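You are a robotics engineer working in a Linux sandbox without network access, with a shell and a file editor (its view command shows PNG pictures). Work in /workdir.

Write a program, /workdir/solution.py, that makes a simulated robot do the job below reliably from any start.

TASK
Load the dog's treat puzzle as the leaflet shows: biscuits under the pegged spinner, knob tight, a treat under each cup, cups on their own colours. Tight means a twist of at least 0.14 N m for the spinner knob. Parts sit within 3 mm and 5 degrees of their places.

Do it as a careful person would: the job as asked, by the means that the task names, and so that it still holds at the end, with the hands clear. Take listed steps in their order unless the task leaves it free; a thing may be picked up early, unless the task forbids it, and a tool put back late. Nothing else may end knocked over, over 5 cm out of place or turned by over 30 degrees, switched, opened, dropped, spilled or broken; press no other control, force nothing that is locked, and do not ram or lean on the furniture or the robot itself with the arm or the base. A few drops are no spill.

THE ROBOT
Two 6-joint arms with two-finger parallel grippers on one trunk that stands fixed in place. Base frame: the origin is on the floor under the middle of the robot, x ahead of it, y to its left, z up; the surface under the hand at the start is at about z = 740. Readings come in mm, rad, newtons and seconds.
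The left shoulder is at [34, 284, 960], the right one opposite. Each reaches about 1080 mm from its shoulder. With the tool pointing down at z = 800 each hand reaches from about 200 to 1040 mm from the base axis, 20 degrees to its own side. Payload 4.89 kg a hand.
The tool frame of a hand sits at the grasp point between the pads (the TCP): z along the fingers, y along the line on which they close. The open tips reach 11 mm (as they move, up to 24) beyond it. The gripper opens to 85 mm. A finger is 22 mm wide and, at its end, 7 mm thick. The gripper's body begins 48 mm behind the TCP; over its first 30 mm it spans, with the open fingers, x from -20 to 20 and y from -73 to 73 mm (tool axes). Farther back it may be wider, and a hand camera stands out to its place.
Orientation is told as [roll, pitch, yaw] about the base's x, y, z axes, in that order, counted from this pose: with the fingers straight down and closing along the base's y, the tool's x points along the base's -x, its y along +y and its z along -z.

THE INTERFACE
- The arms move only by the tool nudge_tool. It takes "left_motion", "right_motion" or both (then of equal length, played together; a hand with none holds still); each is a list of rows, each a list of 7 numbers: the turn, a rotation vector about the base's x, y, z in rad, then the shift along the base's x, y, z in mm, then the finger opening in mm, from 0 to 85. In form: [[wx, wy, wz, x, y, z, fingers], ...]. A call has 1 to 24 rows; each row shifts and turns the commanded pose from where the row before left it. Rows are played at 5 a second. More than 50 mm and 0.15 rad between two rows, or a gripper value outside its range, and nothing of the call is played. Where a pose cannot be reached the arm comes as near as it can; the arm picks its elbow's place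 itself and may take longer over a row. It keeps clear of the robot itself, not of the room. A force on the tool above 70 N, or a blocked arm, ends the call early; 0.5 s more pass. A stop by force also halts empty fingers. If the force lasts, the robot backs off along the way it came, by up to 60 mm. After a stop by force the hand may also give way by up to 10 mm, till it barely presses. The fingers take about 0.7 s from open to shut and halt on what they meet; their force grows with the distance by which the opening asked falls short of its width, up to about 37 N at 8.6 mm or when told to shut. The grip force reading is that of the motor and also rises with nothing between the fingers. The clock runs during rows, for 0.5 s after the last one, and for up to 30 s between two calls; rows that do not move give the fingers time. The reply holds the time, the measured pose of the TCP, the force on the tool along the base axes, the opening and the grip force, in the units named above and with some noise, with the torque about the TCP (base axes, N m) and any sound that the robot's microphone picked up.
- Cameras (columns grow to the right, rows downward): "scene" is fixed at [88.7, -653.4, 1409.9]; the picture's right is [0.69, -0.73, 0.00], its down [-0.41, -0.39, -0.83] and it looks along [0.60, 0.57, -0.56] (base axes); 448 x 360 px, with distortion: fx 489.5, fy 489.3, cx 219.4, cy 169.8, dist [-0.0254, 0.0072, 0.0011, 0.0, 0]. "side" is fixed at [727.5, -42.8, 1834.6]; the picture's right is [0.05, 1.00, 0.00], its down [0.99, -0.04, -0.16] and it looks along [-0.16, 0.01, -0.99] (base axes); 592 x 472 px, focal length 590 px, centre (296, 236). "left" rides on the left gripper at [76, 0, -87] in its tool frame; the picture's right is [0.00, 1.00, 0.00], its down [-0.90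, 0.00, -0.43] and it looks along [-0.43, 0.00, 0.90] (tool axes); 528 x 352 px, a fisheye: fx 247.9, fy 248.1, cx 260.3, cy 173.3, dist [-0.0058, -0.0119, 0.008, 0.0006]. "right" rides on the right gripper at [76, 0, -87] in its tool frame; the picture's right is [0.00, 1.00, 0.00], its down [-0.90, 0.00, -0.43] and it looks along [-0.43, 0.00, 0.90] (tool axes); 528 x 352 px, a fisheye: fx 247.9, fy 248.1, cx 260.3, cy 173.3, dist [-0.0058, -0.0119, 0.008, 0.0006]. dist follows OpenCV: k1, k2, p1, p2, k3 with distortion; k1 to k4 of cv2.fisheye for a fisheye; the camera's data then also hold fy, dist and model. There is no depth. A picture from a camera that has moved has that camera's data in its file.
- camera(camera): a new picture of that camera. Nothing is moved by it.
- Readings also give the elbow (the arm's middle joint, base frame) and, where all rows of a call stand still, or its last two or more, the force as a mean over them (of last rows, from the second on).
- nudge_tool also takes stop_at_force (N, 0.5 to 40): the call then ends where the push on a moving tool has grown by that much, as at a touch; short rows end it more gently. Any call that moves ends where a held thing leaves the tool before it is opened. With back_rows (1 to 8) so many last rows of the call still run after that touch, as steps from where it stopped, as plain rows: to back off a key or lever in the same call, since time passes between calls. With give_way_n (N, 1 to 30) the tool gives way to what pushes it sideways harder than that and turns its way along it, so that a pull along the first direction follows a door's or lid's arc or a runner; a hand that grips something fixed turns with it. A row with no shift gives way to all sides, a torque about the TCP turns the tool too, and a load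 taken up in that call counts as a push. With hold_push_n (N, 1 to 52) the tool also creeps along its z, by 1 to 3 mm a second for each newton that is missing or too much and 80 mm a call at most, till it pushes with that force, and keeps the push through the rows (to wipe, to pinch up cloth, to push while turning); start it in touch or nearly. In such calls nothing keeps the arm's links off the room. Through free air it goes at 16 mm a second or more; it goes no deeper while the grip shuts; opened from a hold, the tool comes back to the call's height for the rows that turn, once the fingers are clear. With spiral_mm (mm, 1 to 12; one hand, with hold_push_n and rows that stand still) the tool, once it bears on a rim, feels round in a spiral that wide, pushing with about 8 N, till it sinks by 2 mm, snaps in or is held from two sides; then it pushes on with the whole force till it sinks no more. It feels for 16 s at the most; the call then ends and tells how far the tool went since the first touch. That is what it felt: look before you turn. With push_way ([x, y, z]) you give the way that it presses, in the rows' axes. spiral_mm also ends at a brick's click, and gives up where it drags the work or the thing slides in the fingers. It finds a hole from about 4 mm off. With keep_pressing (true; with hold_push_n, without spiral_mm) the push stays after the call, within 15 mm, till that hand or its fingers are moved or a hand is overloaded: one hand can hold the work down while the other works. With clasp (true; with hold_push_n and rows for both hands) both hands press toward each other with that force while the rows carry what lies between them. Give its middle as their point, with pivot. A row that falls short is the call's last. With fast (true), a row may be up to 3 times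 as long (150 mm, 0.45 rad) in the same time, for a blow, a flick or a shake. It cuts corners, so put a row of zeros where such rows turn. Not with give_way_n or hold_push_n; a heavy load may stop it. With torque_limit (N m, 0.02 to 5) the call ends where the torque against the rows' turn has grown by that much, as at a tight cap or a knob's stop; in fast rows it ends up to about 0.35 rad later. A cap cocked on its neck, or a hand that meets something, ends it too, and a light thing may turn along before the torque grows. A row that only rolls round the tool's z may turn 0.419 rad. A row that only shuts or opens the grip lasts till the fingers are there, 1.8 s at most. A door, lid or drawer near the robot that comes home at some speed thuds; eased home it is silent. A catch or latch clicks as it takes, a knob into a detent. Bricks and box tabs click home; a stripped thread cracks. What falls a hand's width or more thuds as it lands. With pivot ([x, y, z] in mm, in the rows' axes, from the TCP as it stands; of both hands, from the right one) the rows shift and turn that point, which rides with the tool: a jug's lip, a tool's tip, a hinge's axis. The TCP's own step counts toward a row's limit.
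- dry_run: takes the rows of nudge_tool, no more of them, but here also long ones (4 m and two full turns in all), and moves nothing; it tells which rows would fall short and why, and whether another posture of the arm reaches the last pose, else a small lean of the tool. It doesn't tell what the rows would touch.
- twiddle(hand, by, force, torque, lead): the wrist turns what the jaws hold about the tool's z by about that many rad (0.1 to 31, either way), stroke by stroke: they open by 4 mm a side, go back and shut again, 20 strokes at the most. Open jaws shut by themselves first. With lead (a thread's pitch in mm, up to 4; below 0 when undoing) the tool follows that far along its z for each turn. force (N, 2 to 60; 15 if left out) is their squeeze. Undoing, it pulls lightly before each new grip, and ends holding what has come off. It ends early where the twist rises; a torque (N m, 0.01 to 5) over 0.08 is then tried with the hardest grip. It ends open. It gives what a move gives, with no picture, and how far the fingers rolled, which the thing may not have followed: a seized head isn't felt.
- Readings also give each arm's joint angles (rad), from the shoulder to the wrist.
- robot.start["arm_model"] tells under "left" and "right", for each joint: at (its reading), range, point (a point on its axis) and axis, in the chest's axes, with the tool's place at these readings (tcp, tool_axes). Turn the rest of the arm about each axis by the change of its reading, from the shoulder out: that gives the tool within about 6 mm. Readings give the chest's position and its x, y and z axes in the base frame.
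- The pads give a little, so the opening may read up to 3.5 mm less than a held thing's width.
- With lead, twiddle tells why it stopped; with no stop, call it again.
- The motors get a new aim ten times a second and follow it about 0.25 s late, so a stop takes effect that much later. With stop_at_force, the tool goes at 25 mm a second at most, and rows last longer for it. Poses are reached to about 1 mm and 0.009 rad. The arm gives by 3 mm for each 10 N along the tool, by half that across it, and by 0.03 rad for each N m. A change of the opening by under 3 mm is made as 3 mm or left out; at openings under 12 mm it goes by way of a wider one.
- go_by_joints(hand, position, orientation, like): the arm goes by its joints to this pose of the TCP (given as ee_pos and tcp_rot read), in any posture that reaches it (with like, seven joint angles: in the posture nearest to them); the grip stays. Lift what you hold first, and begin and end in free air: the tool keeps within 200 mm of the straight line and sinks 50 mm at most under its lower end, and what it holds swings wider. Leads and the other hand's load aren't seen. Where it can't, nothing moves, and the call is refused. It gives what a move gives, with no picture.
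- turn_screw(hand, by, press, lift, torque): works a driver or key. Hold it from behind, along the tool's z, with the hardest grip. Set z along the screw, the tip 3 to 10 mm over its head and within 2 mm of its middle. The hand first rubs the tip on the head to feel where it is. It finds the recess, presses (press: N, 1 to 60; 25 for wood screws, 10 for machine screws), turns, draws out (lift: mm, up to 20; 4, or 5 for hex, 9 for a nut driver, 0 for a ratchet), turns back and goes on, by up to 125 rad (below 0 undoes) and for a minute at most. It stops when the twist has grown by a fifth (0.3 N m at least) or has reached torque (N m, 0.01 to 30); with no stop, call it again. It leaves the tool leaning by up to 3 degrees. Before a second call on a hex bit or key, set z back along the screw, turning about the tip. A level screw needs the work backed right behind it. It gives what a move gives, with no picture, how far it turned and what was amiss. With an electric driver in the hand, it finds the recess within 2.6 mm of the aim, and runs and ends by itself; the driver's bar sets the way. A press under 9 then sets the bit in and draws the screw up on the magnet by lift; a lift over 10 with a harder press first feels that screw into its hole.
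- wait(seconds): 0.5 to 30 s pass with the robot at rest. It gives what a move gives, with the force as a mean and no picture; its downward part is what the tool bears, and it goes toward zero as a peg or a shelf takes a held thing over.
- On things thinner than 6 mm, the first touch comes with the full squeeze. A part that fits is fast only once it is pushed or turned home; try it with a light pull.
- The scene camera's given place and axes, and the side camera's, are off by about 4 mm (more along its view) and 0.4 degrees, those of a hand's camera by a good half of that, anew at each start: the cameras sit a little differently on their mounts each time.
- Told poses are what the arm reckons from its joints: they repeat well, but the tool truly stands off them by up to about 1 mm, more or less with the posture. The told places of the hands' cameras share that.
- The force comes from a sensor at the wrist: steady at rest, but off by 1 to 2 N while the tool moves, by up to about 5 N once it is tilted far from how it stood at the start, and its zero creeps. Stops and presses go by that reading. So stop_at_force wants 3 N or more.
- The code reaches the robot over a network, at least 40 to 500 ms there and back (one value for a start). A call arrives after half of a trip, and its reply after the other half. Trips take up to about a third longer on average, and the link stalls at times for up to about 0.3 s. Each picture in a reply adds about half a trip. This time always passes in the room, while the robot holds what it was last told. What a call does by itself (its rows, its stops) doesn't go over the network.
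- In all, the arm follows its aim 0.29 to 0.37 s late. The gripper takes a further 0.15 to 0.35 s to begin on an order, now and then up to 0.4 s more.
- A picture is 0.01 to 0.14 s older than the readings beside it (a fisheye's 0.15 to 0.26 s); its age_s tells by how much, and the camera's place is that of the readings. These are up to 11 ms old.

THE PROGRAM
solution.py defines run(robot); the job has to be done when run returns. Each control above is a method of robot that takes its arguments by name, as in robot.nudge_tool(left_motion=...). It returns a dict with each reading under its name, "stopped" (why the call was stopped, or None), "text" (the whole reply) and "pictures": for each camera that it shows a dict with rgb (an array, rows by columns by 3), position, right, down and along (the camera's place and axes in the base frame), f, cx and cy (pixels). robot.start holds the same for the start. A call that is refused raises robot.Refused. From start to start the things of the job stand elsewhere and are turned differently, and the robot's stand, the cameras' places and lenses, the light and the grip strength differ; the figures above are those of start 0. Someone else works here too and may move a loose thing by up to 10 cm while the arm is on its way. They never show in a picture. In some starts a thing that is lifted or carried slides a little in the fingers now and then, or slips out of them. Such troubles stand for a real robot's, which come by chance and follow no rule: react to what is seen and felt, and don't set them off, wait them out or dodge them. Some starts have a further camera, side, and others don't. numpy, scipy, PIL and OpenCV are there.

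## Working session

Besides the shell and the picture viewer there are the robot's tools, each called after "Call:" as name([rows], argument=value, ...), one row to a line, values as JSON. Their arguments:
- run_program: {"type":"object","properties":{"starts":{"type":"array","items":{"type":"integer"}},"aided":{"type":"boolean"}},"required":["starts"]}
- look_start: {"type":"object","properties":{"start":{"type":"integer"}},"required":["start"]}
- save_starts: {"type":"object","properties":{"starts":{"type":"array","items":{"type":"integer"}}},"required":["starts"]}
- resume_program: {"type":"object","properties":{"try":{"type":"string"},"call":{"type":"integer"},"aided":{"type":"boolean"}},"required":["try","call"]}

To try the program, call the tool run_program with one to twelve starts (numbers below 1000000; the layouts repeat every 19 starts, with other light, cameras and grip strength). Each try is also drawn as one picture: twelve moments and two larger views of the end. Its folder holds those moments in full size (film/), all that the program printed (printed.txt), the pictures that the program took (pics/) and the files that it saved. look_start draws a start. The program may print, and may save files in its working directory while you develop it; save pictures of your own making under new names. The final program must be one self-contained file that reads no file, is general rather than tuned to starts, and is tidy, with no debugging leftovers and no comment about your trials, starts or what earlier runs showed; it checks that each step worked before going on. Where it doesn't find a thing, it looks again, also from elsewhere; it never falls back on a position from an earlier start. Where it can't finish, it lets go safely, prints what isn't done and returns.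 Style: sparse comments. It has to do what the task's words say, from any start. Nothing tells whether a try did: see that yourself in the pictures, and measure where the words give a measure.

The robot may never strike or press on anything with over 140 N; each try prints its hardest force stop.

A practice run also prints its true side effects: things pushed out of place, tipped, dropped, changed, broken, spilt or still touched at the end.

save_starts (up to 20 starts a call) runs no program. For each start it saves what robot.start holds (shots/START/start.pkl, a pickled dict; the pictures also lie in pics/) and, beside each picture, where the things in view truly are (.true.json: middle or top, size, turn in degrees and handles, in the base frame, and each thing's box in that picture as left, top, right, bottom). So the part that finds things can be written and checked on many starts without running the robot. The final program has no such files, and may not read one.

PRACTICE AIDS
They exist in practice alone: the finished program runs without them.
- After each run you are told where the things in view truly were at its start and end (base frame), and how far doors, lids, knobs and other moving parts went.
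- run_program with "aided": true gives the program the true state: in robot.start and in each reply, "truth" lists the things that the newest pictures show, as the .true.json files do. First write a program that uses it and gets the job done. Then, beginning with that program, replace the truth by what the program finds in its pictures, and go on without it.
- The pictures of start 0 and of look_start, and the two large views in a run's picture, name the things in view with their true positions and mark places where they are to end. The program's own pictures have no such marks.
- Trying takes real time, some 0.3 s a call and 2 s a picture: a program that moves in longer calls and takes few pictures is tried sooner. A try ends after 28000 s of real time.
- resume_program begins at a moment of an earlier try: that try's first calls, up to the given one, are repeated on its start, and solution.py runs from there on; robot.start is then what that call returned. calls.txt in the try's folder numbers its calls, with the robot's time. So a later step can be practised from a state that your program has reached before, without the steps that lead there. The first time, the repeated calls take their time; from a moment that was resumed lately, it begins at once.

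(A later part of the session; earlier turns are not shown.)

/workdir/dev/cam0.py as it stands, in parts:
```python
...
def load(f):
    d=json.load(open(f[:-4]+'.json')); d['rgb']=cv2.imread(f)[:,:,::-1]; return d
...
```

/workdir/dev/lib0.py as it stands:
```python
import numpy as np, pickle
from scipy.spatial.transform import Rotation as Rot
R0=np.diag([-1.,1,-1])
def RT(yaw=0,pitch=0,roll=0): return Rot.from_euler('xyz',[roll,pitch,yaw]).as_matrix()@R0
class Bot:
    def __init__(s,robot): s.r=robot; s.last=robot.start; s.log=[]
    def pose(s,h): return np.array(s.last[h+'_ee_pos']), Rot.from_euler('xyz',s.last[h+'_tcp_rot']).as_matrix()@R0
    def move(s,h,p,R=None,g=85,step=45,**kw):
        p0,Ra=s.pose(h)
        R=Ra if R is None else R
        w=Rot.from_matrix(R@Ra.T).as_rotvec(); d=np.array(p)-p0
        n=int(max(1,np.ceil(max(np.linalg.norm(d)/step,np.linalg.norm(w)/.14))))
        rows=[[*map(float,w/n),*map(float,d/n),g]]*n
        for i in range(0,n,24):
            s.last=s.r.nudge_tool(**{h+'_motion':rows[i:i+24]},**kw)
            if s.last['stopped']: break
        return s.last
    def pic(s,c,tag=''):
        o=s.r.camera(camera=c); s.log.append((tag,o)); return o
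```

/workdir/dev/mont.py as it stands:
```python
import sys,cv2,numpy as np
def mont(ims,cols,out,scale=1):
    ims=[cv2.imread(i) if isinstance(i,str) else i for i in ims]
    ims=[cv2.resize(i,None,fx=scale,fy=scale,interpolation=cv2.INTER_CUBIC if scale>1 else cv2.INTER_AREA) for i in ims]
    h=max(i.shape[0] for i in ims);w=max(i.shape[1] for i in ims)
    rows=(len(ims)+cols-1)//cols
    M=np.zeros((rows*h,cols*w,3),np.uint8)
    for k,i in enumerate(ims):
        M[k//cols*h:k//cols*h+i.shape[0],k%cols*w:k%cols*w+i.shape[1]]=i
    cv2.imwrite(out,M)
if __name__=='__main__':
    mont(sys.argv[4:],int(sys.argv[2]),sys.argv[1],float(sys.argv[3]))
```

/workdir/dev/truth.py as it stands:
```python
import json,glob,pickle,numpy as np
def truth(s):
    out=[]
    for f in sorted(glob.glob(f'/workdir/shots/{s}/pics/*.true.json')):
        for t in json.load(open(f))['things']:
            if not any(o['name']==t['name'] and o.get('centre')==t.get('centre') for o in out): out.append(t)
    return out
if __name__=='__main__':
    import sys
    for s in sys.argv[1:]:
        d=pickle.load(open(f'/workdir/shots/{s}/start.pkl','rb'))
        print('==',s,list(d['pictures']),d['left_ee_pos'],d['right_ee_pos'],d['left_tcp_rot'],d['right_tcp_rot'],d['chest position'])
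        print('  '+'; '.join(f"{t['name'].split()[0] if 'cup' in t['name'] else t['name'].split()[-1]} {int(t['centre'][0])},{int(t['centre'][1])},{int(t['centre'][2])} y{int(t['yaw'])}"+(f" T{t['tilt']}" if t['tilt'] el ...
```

```bash
cd /workdir && python3 dev/truth.py 19 23 && mkdir -p dev/parts && cat > dev/parts/a_geom.py <<'E'
"""Loads the dog's treat puzzle: biscuits, spinner, knob, peg, treats, cups.

Parts are found with the hand cameras by fitting outline models. Poses are 4x4 matrices in mm.
"""
import cv2
import numpy as np
from scipy import ndimage
from scipy.spatial.transform import Rotation

PI = np.pi
HANDS = ("left", "right")


class Trouble(Exception):
    """A step did not work."""


# ---------------------------------------------------------------- geometry

def pose(at=(0, 0, 0), turn=(0, 0, 0)):
    T = np.eye(4)
    T[:3, :3] = Rotation.from_rotvec(np.array(turn, float)).as_matrix()
    T[:3, 3] = at
    return T


def shift(x=0.0, y=0.0, z=0.0):
    return pose((x, y, z))


def spin(angle):
    return pose(turn=(0, 0, angle))


def inv(T):
    return np.linalg.inv(T)


def apply(T, points):
    return np.asarray(points) @ np.swapaxes(T[..., :3, :3], -1, -2) + T[..., None, :3, 3]


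def rotvec(T):
    return Rotation.from_matrix(T[:3, :3]).as_rotvec()


def norm(v):
    return np.linalg.norm(v, axis=-1)


def unit(v):
    return v / (norm(v)[..., None] + 1e-12)


def wrap(angle, period=2 * PI):
    return (angle + period / 2) % period - period / 2


def heading(T):
    return np.arctan2(T[1, 0], T[0, 0])


def circle(r, z, x=0.0, y=0.0, n=48, ry=None):
    a = np.arange(n) * 2 * PI / n
    return np.c_[x + r * np.cos(a), y + (ry or r) * np.sin(a), np.full(n, float(z))]


def lathe(profile, x=0.0, y=0.0):
    return np.vstack([circle(r, z, x, y) for r, z in profile])


def oblong(hx, hy, z, x=0.0, corner=0.01):
    a = np.linspace(0, PI / 2, 5)
    return np.vstack([np.c_[x + sx * (hx - corner) + corner * np.cos(a + k * PI / 2),
                            sy * (hy - corner) + corner * np.sin(a + k * PI / 2), np.full(5, float(z))]
                      for k, (sx, sy) in enumerate([(1, 1), (-1, 1), (-1, -1), (1, -1)])])


def lattice(xs, ys, zs):
    return np.array([(x, y, z) for x in xs for y in ys for z in zs], float)


E
cat > dev/eng.py <<'E'
exec(open('/workdir/dev/parts/a_geom.py').read())
class View:
    def __init__(self, picture, mount):
        self.mount = mount
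        self.img = np.asarray(picture["rgb"], np.float32)
        self.told = np.eye(4)
        self.told[:3, :3] = Rotation.from_matrix(np.array([picture[k] for k in ("right", "down", "along")]).T).as_matrix()
        self.told[:3, 3] = picture["position"]
        self.focal = np.array([picture["f"], picture["fy"]])
        self.centre = np.array([picture["cx"], picture["cy"]])
        self.dist = np.array(picture["dist"])
    @property
    def T(self): return self.told @ pose(self.mount[:3], self.mount[3:6])
    def pixels(self, Q):
        r = np.hypot(Q[..., 0], Q[..., 1]) + 1e-9
        t = np.arctan2(r, Q[..., 2])
        t = t * np.polyval([*self.dist[::-1], 1], t * t)
        return self.centre + self.mount[7:9] + self.focal*(1+self.mount[6]) * Q[..., :2] * (t / r)[..., None]
    def project(self, P): return self.pixels(apply(inv(self.T), P))
def resample(loop, step):
    ends = np.vstack([loop, loop[:1]])
    run = np.r_[0, np.cumsum(norm(np.diff(ends, axis=0)))]
    n = max(int(run[-1] / step), 12)
    s = (np.arange(n) + 0.5) * run[-1] / n
    k = np.searchsorted(run, s) - 1
    return k,(s-run[k])/(run[k+1]-run[k])
def outline(solids,marks,eye,step,ground=0):
    """returns index-based samples so that dimensions can be varied"""
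    ahead=unit(unit(np.vstack(solids)-eye).mean(0)); a=unit(np.cross(ahead,np.eye(3)[np.argmin(abs(ahead))])); B=np.array([a,np.cross(ahead,a)])
    flat=lambda P:((P-eye)@B.T)/((P-eye)@ahead)[:,None]
    H=[cv2.convexHull((flat(s)*1000).astype(np.float32),returnPoints=False)[:,0] for s in solids]
    def inside(q,j):
        h=flat(solids[j][H[j]]); e=unit(np.roll(h,-1,0)-h); d=q[:,None]-h
        return (e[:,0]*d[...,1]-e[:,1]*d[...,0]).min(1)>-0.006
    off=np.cumsum([0]+[len(s) for s in solids+marks]); V=np.vstack(solids+marks); out=[]
    for i,s in enumerate(solids+marks):
        if i<len(solids): idx=H[i]+off[i]
        else: idx=np.arange(len(s))[::-1]+off[i]
        k,f=resample(V[idx],step); i0=idx[k]; i1=np.roll(idx,-1)[k]; P=V[i0]+f[:,None]*(V[i1]-V[i0]); ok=np.ones(len(P),bool)
        for j in range(ground,len(solids)):
            if j!=i and (i<len(solids) or solids[j][:,2].max()>s[0,2]+.5): ok&=~inside(flat(P),j)
        out.append(np.c_[i0,i1,f,np.full(len(f),i)][ok])
    o=np.vstack(out); return o[:,0].astype(int),o[:,1].astype(int),o[:,2],o[:,3].astype(int)
E
cat > dev/meas.py <<'E'
from eng import *; from cam0 import load; import glob,sys
from scipy.optimize import least_squares
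from mont import mont
F=[f for r in ('003','002') for f in sorted(glob.glob(f'/workdir/runs/{r}_start0/pics/*.png')) if '000_' not in f]
M={'right':np.zeros(9),'left':np.zeros(9)}
Vs=[View(load(f),M['right' if 'right' in f else 'left']) for f in F]
def base(d):
    t=d['top']
    return ([np.vstack([oblong(140,88,0,corner=12),oblong(140,88,t-d['ch'],corner=12)])]+[lathe([(d['cr'],t),(d['cr'],t+d['chh']-1.5),(d['cr']-1.5,t+d['chh'])],d['cx'],k*d['cy']) for k in(-1,0,1)]+
      [lathe([(d['pr'],t),(d['pr'],t+d['ph']-1.2),(d['pr']-1.2,t+d['ph'])],d['px']),lathe([(d['sr'],t+d['ph']),(d['sr'],d['st']-1),(d['sr']-1,d['st'])],d['px'])],
      [oblong(d['wx'],d['wy'],t,d['w1'],1),oblong(d['wx'],d['wy'],t,d['w2'],1),circle(d['hr'],t,d['hx'])])
def cup(d): return [lathe([(d['r'],-18),(d['r1'],18-d['c']),(d['r2'],18)])],[circle(d['pa'],18,0,d['py'],ry=d['pb'])]+[circle(d['ta'],18,s*d[f'x{k}'],d[f'y{k}'],ry=d['tb']) for s in(-1,1) for k in (1,2)]
def treat(d): return [lathe([(d['r']-d['c0'],-8.5),(d['r'],-8.5+d['c0']),(d['r'],8.5-d['c']),(d['r']-d['c'],8.5)])],[]
def peg(d): return [lathe([(d['s']-d['c0'],-24.5),(d['s'],-24.5+d['c0']),(d['s'],d['z'])]),lathe([(d['r'],d['z']),(d['r'],24.5-d['c']),(d['r']-d['c'],24.5)])],[]
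def knob(d): return [lathe([(d['s'],-11),(d['s'],d['z'])]),lathe([(d['r'],d['z']),(d['r'],11-d['c']),(d['r']-d['c'],11)])],[]
def bone(h):
    def f(d): return [lathe([(d['r'],-h),(d['r'],h-d['c']),(d['r']-d['c'],h)],a*d['x'],b*d['y']) for a in(-1,1) for b in(-1,1)]+[lattice([-d['x'],d['x']],[-d['w'],d['w']],[-h,h-.3])],([circle(d['h0'],h),circle(d['h1'],h,d['hx']),circle(d['h1'],h,-d['hx'])] if 'h0' in d else [])
    return f
D=dict(base=dict(top=26,ch=.5,cr=17,chh=10,cx=100,cy=56,pr=7,ph=16,px=-40,sr=4,st=54,wx=13,wy=26,w1=-96,w2=16,hr=5,hx=-8),
 cup=dict(r=21,r1=21,c=3,r2=18,pa=6,pb=5.2,py=-4.5,ta=2.6,tb=3.4,x1=3,y1=6.6,x2=8.2,y2=2.2),treat=dict(r=10,c0=.5,c=2),peg=dict(s=4.5,c0=1,z=0,r=8,c=2.5),knob=dict(s=11,z=-6,r=14.7,c=2),
 biscuit=dict(r=6,c=.7,x=17,y=4,w=6.5),spinner=dict(r=21,c=.7,x=56,y=15,w=19,h0=7.3,h1=5,hx=32))
FN=dict(base=base,cup=cup,treat=treat,peg=peg,knob=knob,biscuit=bone(8),spinner=bone(7))
O=[('base',690,-40,748,-90),('cup',644,-350,766,-5),('treat',652,-267,756.5,0),('treat',547,-295,756.5,0),('peg',772,-321,772.5,0),('knob',759,147,759,0),('biscuit',675,147,756,-22),('biscuit',562,-99,756,149),('spinner',778,268,755,-32)]
X=np.zeros((len(O),3))
keys=[(k,a) for k in D for a in D[k]]; d0=np.array([D[k][a] for k,a in keys],float)
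def setx(x):
    M['right'][:]=x[:9]*[1,1,1,.002,.002,.002,.001,.1,.1]; M['left'][:]=x[9:18]*[1,1,1,.002,.002,.002,0,0,0]; M['left'][6:]=M['right'][6:]; X[:]=x[18:18+X.size].reshape(-1,3)
    for (k,a),v in zip(keys,d0+x[18+X.size:]): D[k][a]=v
def OT(i): o=O[i]; return pose((o[1]+X[i,0],o[2]+X[i,1],o[3]),(0,0,np.radians(o[4]+X[i,2])))
x=np.zeros(18+X.size+len(keys))
for reach in (7,5,3,2,1.5,1.5):
    setx(x); obs=[]; dbg=[]
    for vi,v in enumerate(Vs):
        im=cv2.resize(v.img[:,:,::-1].astype(np.uint8),None,fx=3,fy=3,interpolation=cv2.INTER_CUBIC)
        for i,o in enumerate(O):
            C=inv(v.T)@OT(i)
            if norm(C[:3,3])>(330 if o[0] in('base','spinner') else 240) or unit(C[:3,3])[2]<.6: continue
            s,m=FN[o[0]](D[o[0]]); V=np.vstack(s+m)
            i0,i1,f,part=outline(s,m,inv(C)[:3,3],2 if i in (0,8) else 1,int(i==0))
            P=V[i0]+f[:,None]*(V[i1]-V[i0]); uv=v.pixels(apply(C,P)); t=unit(v.pixels(apply(C,P+.05*unit(V[i1]-V[i0])))-uv); n=np.c_[t[:,1],-t[:,0]]
            ok=(uv[:,1]>8)&(norm(uv-v.centre)<235)&((uv[:,1]<195)|((uv[:,1]<295)&(abs(uv[:,0]-263)<70)))
            ts=np.arange(-reach-1,reach+1.01,.25); g=(uv[:,None]+ts[:,None]*n[:,None]).astype(np.float32)
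            pr=cv2.remap(v.img,g[...,0],g[...,1],cv2.INTER_CUBIC); df=pr[:,6:]-pr[:,:-6]; gr=norm(df)
            ch=norm(unit(pr[:,6:]+10)-unit(pr[:,:-6]+10)); mk=part>=len(s)
            sc=np.where(mk[:,None],gr,gr*ch); k=sc[:,1:-1].argmax(1)+1; r=np.arange(len(k))
            for _ in range(3): k=np.clip(k+(gr[r,k+1]>gr[r,k]).astype(int)-(gr[r,k-1]>gr[r,k]),1,gr.shape[1]-2)
            a,b,c=gr[r,k-1],gr[r,k],gr[r,k+1]; ok&=(b>=a)&(b>=c)&(b>15); e=ts[3:-3][k]+.25*(a-c)/(2*(a-2*b+c)-1e-9)
            if ok.sum()<8: continue
            tg=(uv+e[:,None]*n)[ok]; obs.append((v,i,i0[ok],i1[ok],f[ok],n[ok],tg))
            for p in uv[ok]: cv2.circle(im,tuple(np.round(p*3+1).astype(int)),0,(255,255,255),-1)
        dbg.append(im)
    def res(x):
        setx(x); VV={k:np.vstack(sum(FN[k](D[k]),[])) for k in D}; TT=[OT(i) for i in range(len(O))]; out=[]
        for v,i,i0,i1,f,n,tg in obs:
            V=VV[O[i][0]]; out.append(((v.pixels(apply(inv(v.T)@TT[i],V[i0]+f[:,None]*(V[i1]-V[i0])))-tg)*n).sum(1))
        res.o=out
        return np.r_[np.concatenate(out),x*.1]
    x=least_squares(res,x,loss='cauchy',f_scale=reach/4,max_nfev=8).x; r=res(x); print(reach,len(r),np.median(abs(r)))
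np.set_printoptions(precision=4,suppress=True); print(M); print(X.round(2).tolist())
for k in D: print(k,{a:round(float(b),2) for a,b in D[k].items()},np.median(abs(np.concatenate([r for r,o in zip(res.o,obs) if O[o[1]][0]==k]))).round(2))
print([round(float(np.median(abs(np.concatenate([[0]]+[r for r,o in zip(res.o,obs) if o[0] is v])))),2) for v in Vs])
for i,im in enumerate(dbg): cv2.imwrite(f'/workdir/v/m{i}.png',im)
E
cd dev && time python3 meas.py
```

```text
== 19 ['scene', 'right', 'left', 'side'] [605.1, 174.7, 1025.8] [667.0, -442.4, 1028.5] [0.0, 0.0, 0.0] [0.002, 0.0, -0.003] [-0.3, 0.1, 960.0]
  blue 517,-165,762 y-33 T13; biscuit 562,-99,756 y149; biscuit 675,147,756 y-22; spinner 778,268,755 y-32; mat 680,-40,754 y-90; peg 772,-321,772 y71; orange 753,-408,766 y-141; red 644,-350,766 y-5; treat 652,-267,756 y178; treat 540,-16,756 y131; treat 547,-295,756 y-47; knob 759,147,759 y-111; base 690,-40,775 y-90; leaflet 944,-30,873 y-90
== 23 ['scene', 'right', 'left', 'side'] [544.0, 137.5, 1019.2] [638.5, -324.5, 1013.2] [0.0, -0.002, 0.0] [0.0, 0.0, 0.0] [-0.1, -0.0, 960.1]
  blue 714,-175,766 y78; biscuit 923,-17,756 y-65; biscuit 667,299,756 y-61; spinner 858,265,755 y2; mat 780,10,754 y-90; peg 764,-266,772 y137; orange 614,-224,762 y40 T12; red 622,-370,762 y-134 T13; treat 671,-281,756 y63; treat 623,-123,750 y-88 T90; treat 914,-285,756 y-34; knob 669,224,759 y-138; base 790,10,775 y-90
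7 18588 0.4799222369326027
5 19001 0.3302194693122924
3 19245 0.29485491898779403
2 19049 0.27659195984233237
1.5 18710 0.2616779814857687
1.5 18663 0.2581868209199324
{'right': array([-1.4926,  3.4455, -3.7244, -0.0027, -0.0034, -0.001 , -0.0004,
        0.221 ,  0.353 ]), 'left': array([-1.3888,  1.7423,  3.4265, -0.0068, -0.0036,  0.001 , -0.0004,
        0.221 ,  0.353 ])}
[[-0.25, 0.08, -0.05], [-0.38, -0.18, 0.89], [-0.29, -0.09, 0.15], [-0.38, -0.06, -0.69], [-0.03, -0.06, -15.58], [-0.39, -0.2, -1.81], [-0.4, -0.02, -0.45], [-0.21, -0.08, -0.11], [-0.14, 0.08, -0.23]]
base {'top': 28.63, 'ch': 0.43, 'cr': 16.6, 'chh': 10.35, 'cx': 98.13, 'cy': 55.03, 'pr': 7.04, 'ph': 15.44, 'px': -39.91, 'sr': 3.79, 'st': 54.95, 'wx': 13.08, 'wy': 25.98, 'w1': -95.89, 'w2': 16.17, 'hr': 5.16, 'hx': -7.88} 0.26
cup {'r': 20.85, 'r1': 20.35, 'c': 2.85, 'r2': 18.35, 'pa': 5.78, 'pb': 5.01, 'py': -4.26, 'ta': 2.45, 'tb': 3.16, 'x1': 2.83, 'y1': 6.37, 'x2': 7.9, 'y2': 2.0} 0.33
treat {'r': 10.01, 'c0': 2.57, 'c': 1.46} 0.19
peg {'s': 4.55, 'c0': 1.84, 'z': 3.13, 'r': 7.97, 'c': 1.89} 0.21
knob {'s': 9.99, 'z': -4.06, 'r': 15.1, 'c': 1.26} 0.23
biscuit {'r': 6.19, 'c': 0.26, 'x': 16.44, 'y': 4.14, 'w': 6.35} 0.33
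spinner {'r': 20.51, 'c': -0.65, 'x': 56.11, 'y': 14.95, 'w': 18.03, 'h0': 7.33, 'h1': 5.15, 'hx': 32.05} 0.23
[0.19, 0.28, 0.22, 0.25, 0.33, 0.26, 0.29, 0.32, 0.2, 0.26, 0.31, 0.24, 0.35, 0.3, 0.23, 0.31, 0.36, 0.19, 0.26, 0.24, 0.23, 0.22, 0.54, 0.21, 0.23, 0.22, 0.0, 0.0, 0.0, 0.0, 0.0, 0.24, 0.49, 0.26, 0.22, 0.22, 0.3, 0.22, 0.41, 0.26, 0.24, 0.25, 0.35]
real	0m53.510s
user	1m0.658s
sys	0m1.798s
```

```bash
cd /workdir && cat dev/lib0.py > solution.py; cat >> solution.py <<'E'
def tip(w): return 11+np.sqrt(57.5**2-(w/2-5.5)**2)-44
def run(robot):
    b=Bot(robot)
    def say(t,h):
        o=b.last; print(t,o['clock'],o[h+'_ee_pos'],o[h+'_tcp_rot'],'F',o[h+'_contact_force'],'M',o[h+'_wrist_torque'],'w',o[h+'_grip_width'],o[h+'_grasp_force'],o['stopped'],{k:v for k,v in o.items() if not k.startswith(('left_','right_','chest','left j','right j')) and k not in('text','truth','pictures','clock','stopped')})
    def grip(h,g): b.last=robot.nudge_tool(**{h+'_motion':[[0,0,0,0,0,0,g]]*3})
    def mv(h,p,yaw,g):
        b.move(h,p,RT(np.radians(yaw)),g); b.move(h,p,RT(np.radians(yaw)),g)
    def tr(h,n):
        o=b.pic(h); print('   ',[(t['centre'],t['yaw'],t['tilt']) for t in o['truth'] if n in t['name']])
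    h='right'
    for g in (0,30,60,85):
        mv(h,[600,-230,785],90,g); b.pic(h); b.move(h,[600,-230,750],None,g,step=2,stop_at_force=4); say(f'touch {g} {tip(g):.1f}',h)
    mv(h,[600,-230,850],0,0); mv(h,[745,-80,808],0,0); b.move(h,[745,-80,790],None,0,step=2,stop_at_force=4); say('touch base',h)
    mv(h,[745,-80,900],0,85); b.move(h,[550,-400,950])
    def pp(h,n,src,yaw,w,ztip,dst,yaw2,dz,touch=True,release=True):
        z=ztip+tip(w)
        b.move(h,[*src,880],RT(np.radians(yaw)),w+16); mv(h,[*src,z],yaw,w+16); grip(h,max(w-10,0)); say(n+' grip',h)
        g=max(w-10,0)
        b.move(h,[*src,880],None,g); b.move(h,[*dst,880],RT(np.radians(yaw2)),g); mv(h,[*dst,z+dz+32],yaw2,g); tr(h,n)
        b.move(h,[*dst,z+dz-3*touch],None,g,step=2.5,stop_at_force=4); say(f' down to {z+dz:.1f}',h)
        if release:
            grip(h,w+10); b.move(h,[*dst,860],None,w+10); tr(h,n); b.move(h,[*dst,880],None,w+10)
    h='left'
    pp(h,'biscuit',(675,147),-22,13,757,(690,56),0,20,False)
    pp(h,'biscuit',(562,-99),-31,13,757,(690,-56),0,20,False)
    pp(h,'bone spinner',(778,268),-32,36,750,(690,0),-90,28)
    pp(h,'knob',(759,147),0,30,754,(690,0),0,43,True,False)
    b.pic(h)
    for k in range(3):
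        b.last=robot.twiddle(hand=h,by=20,force=15,torque=0.2,lead=2); say('twiddle',h); tr(h,'spinner')
    print(b.last['text'])
    b.move(h,[690,0,870],None,60); tr(h,'spinner')
E
```

```text
(no output)
```

Call:
run_program(starts=[0], aided=true)

```text
start 0: the program ran to its end; ended at 276 s after 85 calls; force stops 0; side effects: none; picture: runs/005_start0/film.png
truly, at the start (base frame, mm): treat puzzle base middle [690.0, -40.0, 775.0], turned -90.0 degrees; bone biscuit middle [562.0, -99.0, 756.0], turned 149.0 degrees; bone biscuit middle [675.0, 147.0, 756.0], turned -22.0 degrees; bone spinner middle [778.0, 268.0, 755.0], turned -32.0 degrees; lock peg middle [772.0, -321.0, 772.0], turned 71.0 degrees; round treat middle [652.0, -267.0, 756.0], turned 178.0 degrees; red paw cup middle [644.0, -350.0, 766.0], turned -5.0 degrees; round treat middle [540.0, -16.0, 756.0], turned 131.0 degrees; orange paw cup middle [753.0, -408.0, 766.0], turned -141.0 degrees; round treat middle [547.0, -295.0, 756.0], turned -47.0 degrees; blue paw cup middle [517.0, -165.0, 762.0], turned -33.0 degrees; spinner knob middle [759.0, 147.0, 759.0], turned -111.0 degrees; grey feeding mat middle [680.0, -40.0, 754.0], turned -90.0 degrees
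truly, at the end (base frame, mm): treat puzzle base middle [689.0, -40.0, 775.0], turned -90.0 degrees; bone biscuit middle [687.0, -54.0, 766.0], turned -178.0 degrees; bone biscuit middle [687.0, 56.0, 766.0], turned 1.0 degrees; bone spinner middle [689.0, 1.0, 783.0], turned -90.0 degrees; lock peg middle [772.0, -321.0, 772.0], turned 71.0 degrees; round treat middle [652.0, -267.0, 756.0], turned 178.0 degrees; red paw cup middle [644.0, -350.0, 766.0], turned -5.0 degrees; round treat middle [540.0, -16.0, 756.0], turned 131.0 degrees; orange paw cup middle [753.0, -408.0, 766.0], turned -141.0 degrees; round treat middle [547.0, -295.0, 756.0], turned -47.0 degrees; blue paw cup middle [517.0, -165.0, 762.0], turned -33.0 degrees; spinner knob middle [689.0, 0.0, 802.0], turned -109.0 degrees; grey feeding mat middle [680.0, -40.0, 754.0], turned -90.0 degrees; treat puzzle leaflet middle [944.0, -30.0, 873.0], turned -90.0 degrees
he tool got {'stopped in row 14 (left hand)': "the force on the tool changed by as much as was asked; the commanded pose now lies on the row's line, as far along as the tool got"}
    [([690.0, 0.0, 783.0], -90.0, 0)]
knob grip 105.9 [759.9, 146.9, 777.5] [0.001, 0.007, 0.0] F [-0.6, -0.2, -0.4] M [0.02, -0.07, 0.0] w 29.6 33.6 None {}
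    [([689.0, 0.0, 834.0], -111.0, 1)]
 down to 820.7 114.1 [689.7, 0.2, 828.3] [0.0, -0.003, 0.0] F [-0.3, -0.2, 0.5] M [0.07, -0.03, 0.01] w 29.6 33.4 stopped in row 12 (left hand): the force on the tool changed by as much as was asked; the commanded pose now lies on the row's line, as far along as the tool got {'stopped in row 12 (left hand)': "the force on the tool changed by as much as was asked; the commanded pose now lies on the row's line, as far along as the tool got"}
twiddle 181.2 [688.9, 0.4, 825.3] [0.0, 0.016, -2.958] F [0.0, -1.1, -0.5] M [0.13, -0.03, 0.0] w 44.4 0.1 None {'fingers rolled': 18.675, 'strokes': 7}
    [([689.0, 1.0, 783.0], -90.0, 0), ([689.0, 0.0, 806.0], -96.0, 0)]
twiddle 247.6 [688.6, 0.2, 823.4] [0.002, 0.017, -3.121] F [-1.0, 0.0, -0.3] M [-0.03, -0.13, 0.0] w 44.4 0.0 None {'fingers rolled': 15.882, 'strokes': 6}
    [([689.0, 1.0, 783.0], -90.0, 0), ([689.0, 0.0, 803.0], 77.0, 0)]
twiddle 274.4 [688.6, -0.3, 823.2] [0.011, 0.007, -2.188] F [-0.8, 0.1, 0.2] M [-0.04, -0.12, 0.02] w 44.4 0.0 the twist at the wrist rose to the torque asked for {'fingers rolled': 2.217, 'strokes': 3}
    [([689.0, 1.0, 783.0], -90.0, 0), ([689.0, 0.0, 802.0], -109.0, 0)]
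clock: 274.4
left_ee_pos: [688.6, -0.3, 823.2]
left_tcp_rot: [0.011, 0.007, -2.188]
left_contact_force: [-0.8, 0.1, 0.2]
left_mean force: [-0.45, 0.12, 0.27]
left_wrist_torque: [-0.04, -0.12, 0.02]
left_grip_width: 44.4
left_grasp_force: 0.0
left_joint angles: [0.414, 0.789, 0.0, 1.302, 2.103, 1.576, -1.777]
left_elbow: [334.2, 292.1, 1259.0]
right_ee_pos: [549.7, -400.0, 950.1]
right_tcp_rot: [-0.001, -0.002, 0.005]
right_contact_force: [0.5, 0.0, -0.2]
right_mean force: [0.51, -0.15, -0.32]
right_wrist_torque: [0.02, 0.06, 0.03]
right_grip_width: 85.2
right_grasp_force: 0.1
right_joint angles: [-0.236, 0.068, 0.0, 2.014, 2.086, 1.571, -0.241]
right_elbow: [90.0, -420.2, 1383.9]
chest position: [-0.2, 0.1, 960.0]
chest axes: [[1.0, 0.0, 0.0], [0.0, 1.0, 0.0], [0.0, 0.0, 1.0]]
fingers rolled: 2.217
strokes: 3
stopped: the twist at the wrist rose to the torque asked for
    [([689.0, 1.0, 783.0], -90.0, 0), ([689.0, 0.0, 802.0], -109.0, 0)]
```

```bash
cd /workdir && head -18 runs/005_start0/printed.txt | cut -c1-170; P=($(ls runs/005_start0/pics/*.png | grep -v 000_)); python3 dev/mont.py v/a.png 3 1.1 ${P[1]} ${P[4]} ${P[7]} ${P[8]} ${P[10]} ${P[15]}
```

```text
touch 0 24.2 6.8 [600.2, -229.9, 771.9] [0.002, 0.0, 1.572] F [-0.6, -0.3, 1.6] M [0.03, -0.08, 0.05] w 0.0 29.2 stopped in row 9 (right hand): the force on the tool chan
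touch 30 23.7 12.2 [599.6, -230.0, 771.6] [0.0, 0.0, 1.568] F [-0.2, -0.7, 1.2] M [0.12, -0.06, 0.04] w 30.0 0.3 stopped in row 10 (right hand): the force on the tool cha
touch 60 19.0 18.0 [600.6, -230.0, 767.2] [0.0, 0.0, 1.576] F [-0.1, -0.4, 1.4] M [0.06, -0.03, 0.02] w 60.0 0.1 stopped in row 12 (right hand): the force on the tool cha
touch 85 11.0 24.8 [600.7, -229.8, 759.0] [-0.002, 0.0, 1.569] F [-0.3, -0.3, 1.2] M [0.02, 0.0, 0.04] w 85.2 0.2 stopped in row 16 (right hand): the force on the tool ch
touch base 33.9 [745.1, -80.3, 800.0] [0.001, 0.0, 0.002] F [0.1, -0.5, 1.3] M [0.09, -0.03, 0.03] w 0.0 27.6 stopped in row 7 (right hand): the force on the tool changed
biscuit grip 45.5 [674.9, 146.6, 781.3] [0.0, 0.002, -0.384] F [-0.5, -0.2, 0.8] M [0.02, -0.05, 0.01] w 12.4 32.4 None {}
    [([562.0, -99.0, 756.0], 149.0, 0), ([690.0, 56.0, 809.0], 0.0, 0)]
 down to 801.5 54.1 [689.5, 55.8, 801.3] [0.002, 0.002, 0.0] F [-0.2, 0.2, 0.4] M [-0.05, -0.04, 0.02] w 12.4 32.7 None {}
    [([562.0, -99.0, 756.0], 149.0, 0), ([688.0, 55.0, 766.0], 0.0, 0)]
biscuit grip 64.5 [561.9, -98.8, 780.9] [-0.001, -0.002, -0.548] F [-0.2, 0.7, 0.2] M [-0.12, -0.04, 0.01] w 12.4 31.7 None {}
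    [([690.0, -56.0, 809.0], 180.0, 0), ([688.0, 55.0, 766.0], 0.0, 0)]
 down to 801.5 73.3 [690.0, -56.4, 801.9] [0.005, 0.002, -0.001] F [0.0, 0.1, -0.1] M [-0.04, 0.0, 0.0] w 12.4 31.3 None {}
    [([687.0, -54.0, 766.0], -178.0, 0), ([688.0, 55.0, 766.0], 0.0, 0)]
bone spinner grip 84.3 [778.5, 268.1, 772.4] [0.002, 0.007, -0.56] F [-0.1, -0.2, 0.8] M [0.02, -0.02, -0.01] w 36.0 36.9 None {}
    [([690.0, 1.0, 816.0], -90.0, 0)]
 down to 801.1 94.3 [689.9, 0.1, 800.6] [0.0, 0.002, -1.574] F [-0.1, -0.5, 0.3] M [0.07, -0.09, 0.0] w 36.0 36.6 stopped in row 14 (left hand): the force on the tool cha
    [([690.0, 0.0, 783.0], -90.0, 0)]
knob grip 105.9 [759.9, 146.9, 777.5] [0.001, 0.007, 0.0] F [-0.6, -0.2, -0.4] M [0.02, -0.07, 0.0] w 29.6 33.6 None {}
```

View /workdir/v/a.png

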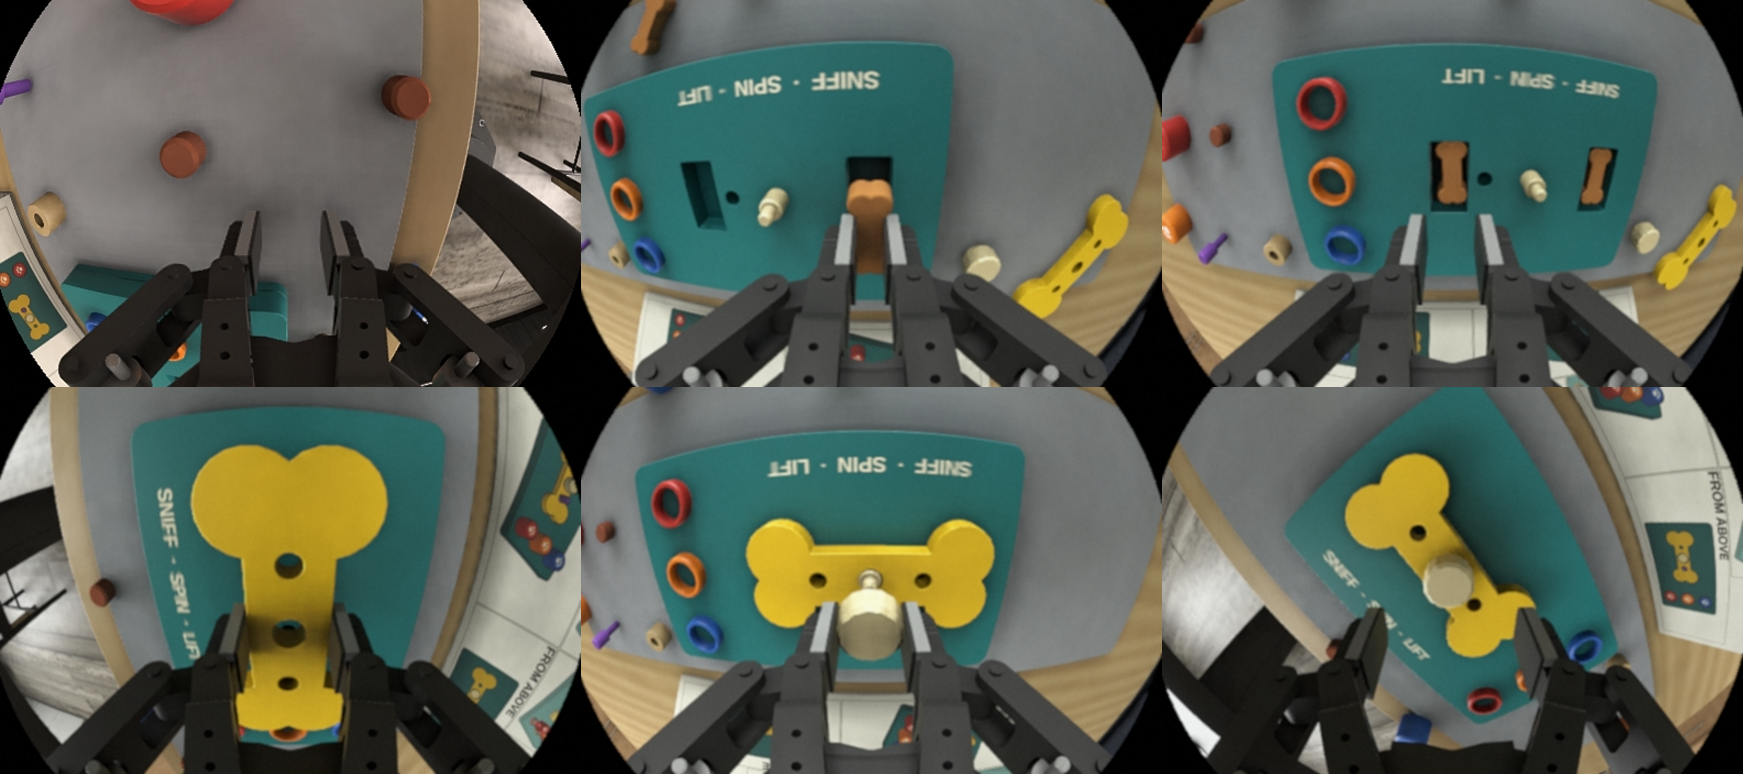

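```bash
cd /workdir && python3 - <<'E'
s=open('solution.py').read()
a=s.index("    h='right'\n"); b=s.index("    def pp("); c=s.index("    h='left'\n")
s=s[:a]+s[b:c]+'''
    h='left'
    b.move(h,[690,0,870],RT(-1.0),44); mv(h,[689.3,0,821],0,44); grip(h,0)
    def tq():
        v=[]
        for i in range(6):
            b.last=robot.wait(seconds=0.5); v.append(b.last[h+'_wrist_torque'][2])
        return round(float(np.mean(v)),3),round(float(np.std(v)),3),b.last[h+'_tcp_rot'][2]
    out=[tq()]
    for i in range(10):
        robot.nudge_tool(left_motion=[[0,0,0.012,0,0,0,0]]); out.append(tq())
    print('undo',out); out=[]
    for i in range(14):
        robot.nudge_tool(left_motion=[[0,0,-0.025,0,0,0,0]]); out.append(tq())
    print('redo',out)
    grip(h,44); b.move(h,[690,0,870],None,44); tr(h,' '); b.move(h,[550,350,950],RT(),44)
    h='right'
    pp(h,'peg',(772,-321),90,16,783,(689.4,-32),90,15)
    pp(h,'round',(652,-267),0,20,759,(689.4,-138),0,28)
    pp(h,'round',(547,-295),0,20,759,(634.4,-138),0,28)
    pp(h,'red',(644,-350),-5,41,766,(634.4,-138),-90,28)
    pp(h,'orange',(753,-408),39,41,766,(691.4,-138),90,28)
    b.move(h,[689,-100,900],RT(),85); tr(h,'cup')
'''
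s=s.replace(",o['stopped'],{k:v for k,v in o.items() if not k.startswith((",",bool(o['stopped']),{k:v for k,v in o.items() if not k.startswith(('stopped',")
open('solution.py','w').write(s)
E
```

```text
(no output)
```

Call:
resume_program(try="005_start0", call=85, aided=true)

```text
start 0: the program ran to its end; ended at 591 s after 254 calls; force stops 0; side effects: none; picture: runs/006_start0/film.png
truly, at the start (base frame, mm): treat puzzle base middle [690.0, -40.0, 775.0], turned -90.0 degrees; bone biscuit middle [562.0, -99.0, 756.0], turned 149.0 degrees; bone biscuit middle [675.0, 147.0, 756.0], turned -22.0 degrees; bone spinner middle [778.0, 268.0, 755.0], turned -32.0 degrees; lock peg middle [772.0, -321.0, 772.0], turned 71.0 degrees; round treat middle [652.0, -267.0, 756.0], turned 178.0 degrees; red paw cup middle [644.0, -350.0, 766.0], turned -5.0 degrees; round treat middle [540.0, -16.0, 756.0], turned 131.0 degrees; orange paw cup middle [753.0, -408.0, 766.0], turned -141.0 degrees; round treat middle [547.0, -295.0, 756.0], turned -47.0 degrees; blue paw cup middle [517.0, -165.0, 762.0], turned -33.0 degrees; spinner knob middle [759.0, 147.0, 759.0], turned -111.0 degrees; grey feeding mat middle [680.0, -40.0, 754.0], turned -90.0 degrees
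truly, at the end (base frame, mm): treat puzzle base middle [689.0, -40.0, 775.0], turned -90.0 degrees; bone biscuit middle [687.0, -54.0, 766.0], turned -178.0 degrees; bone biscuit middle [687.0, 56.0, 766.0], turned 1.0 degrees; bone spinner middle [689.0, 0.0, 783.0], turned -90.0 degrees; lock peg middle [689.0, -32.0, 787.0], turned 72.0 degrees; round treat middle [689.0, -138.0, 784.0], turned 179.0 degrees; red paw cup middle [634.0, -138.0, 794.0], turned -90.0 degrees; round treat middle [540.0, -16.0, 756.0], turned 131.0 degrees; orange paw cup middle [691.0, -138.0, 794.0], turned -90.0 degrees; round treat middle [634.0, -138.0, 784.0], turned -47.0 degrees; blue paw cup middle [517.0, -165.0, 762.0], turned -33.0 degrees; spinner knob middle [689.0, 0.0, 802.0], turned -109.0 degrees; grey feeding mat middle [680.0, -40.0, 754.0], turned -90.0 degrees; treat puzzle leaflet middle [944.0, -30.0, 873.0], turned -90.0 degrees
], -178.0, 0), ([687.0, 56.0, 766.0], 1.0, 0), ([689.0, 1.0, 783.0], -90.0, 0), ([772.0, -321.0, 772.0], 71.0, 0), ([652.0, -267.0, 756.0], 178.0, 0), ([644.0, -350.0, 766.0], -5.0, 0), ([540.0, -16.0, 756.0], 131.0, 0), ([753.0, -408.0, 766.0], -141.0, 0), ([547.0, -295.0, 756.0], -47.0, 0), ([517.0, -165.0, 762.0], -33.0, 13), ([689.0, 0.0, 802.0], -109.0, 0), ([680.0, -40.0, 754.0], -90.0, 0), ([944.0, -30.0, 873.0], -90.0, 0)]
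peg grip 489.7 [772.4, -320.9, 807.3] [-0.007, -0.002, 1.571] F [0.0, 0.0, -0.4] M [0.0, -0.02, 0.04] w 16.0 30.4 False {}
    [([689.0, -33.0, 820.0], 72.0, 1)]
 down to 822.4 499.2 [689.6, -31.7, 822.5] [-0.001, 0.0, 1.571] F [-0.4, -0.2, 0.5] M [0.04, -0.04, 0.02] w 16.0 30.4 True {}
    [([689.0, -32.0, 787.0], 72.0, 0)]
round grip 511.5 [652.2, -266.4, 783.3] [-0.003, -0.002, -0.006] F [-0.3, -0.5, 0.2] M [0.11, -0.04, 0.04] w 18.0 22.6 False {}
    [([689.0, -138.0, 817.0], 179.0, 0), ([540.0, -16.0, 756.0], 131.0, 0), ([547.0, -295.0, 756.0], -47.0, 0)]
 down to 811.3 520.6 [689.8, -137.9, 811.3] [-0.002, -0.005, 0.003] F [0.0, -0.4, 1.0] M [0.07, -0.02, 0.03] w 18.0 22.5 True {}
    [([689.0, -138.0, 784.0], 179.0, 0), ([540.0, -16.0, 756.0], 131.0, 0), ([547.0, -295.0, 756.0], -47.0, 0)]
round grip 531.8 [546.6, -294.6, 783.5] [0.002, 0.003, -0.003] F [0.1, -0.6, -0.3] M [0.09, 0.0, 0.04] w 17.6 22.5 False {}
    [([689.0, -138.0, 784.0], 179.0, 0), ([540.0, -16.0, 756.0], 131.0, 0), ([635.0, -138.0, 817.0], -47.0, 0)]
 down to 811.3 541.1 [634.0, -137.6, 811.6] [-0.004, -0.004, 0.004] F [-0.1, -0.4, 0.2] M [0.06, -0.05, 0.02] w 17.6 22.1 True {}
    [([689.0, -138.0, 784.0], 179.0, 0), ([540.0, -16.0, 756.0], 131.0, 0), ([634.0, -138.0, 784.0], -47.0, 0)]
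red grip 551.5 [643.5, -350.0, 788.6] [0.004, 0.002, -0.087] F [0.1, -0.5, 0.6] M [0.09, 0.06, 0.04] w 41.2 32.6 False {}
    [([634.0, -139.0, 826.0], -90.0, 0)]
 down to 816.5 561.9 [634.2, -138.2, 816.9] [0.004, 0.005, -1.573] F [-0.1, -1.0, 0.9] M [0.2, -0.03, 0.05] w 41.2 32.1 True {}
    [([634.0, -139.0, 794.0], -90.0, 0)]
orange grip 574.4 [753.3, -407.7, 789.0] [0.003, 0.002, 0.679] F [0.0, -0.1, 0.3] M [0.08, 0.0, 0.03] w 41.2 33.4 False {}
    [([691.0, -138.0, 825.0], -90.0, 0)]
 down to 816.5 584.0 [690.8, -137.8, 817.0] [0.002, 0.005, 1.572] F [-0.5, -0.2, 0.4] M [0.08, -0.03, 0.03] w 41.2 33.3 True {}
    [([691.0, -138.0, 794.0], -90.0, 0)]
    [([634.0, -138.0, 794.0], -90.0, 0), ([691.0, -138.0, 794.0], -90.0, 0), ([517.0, -165.0, 762.0], -33.0, 13)]
```

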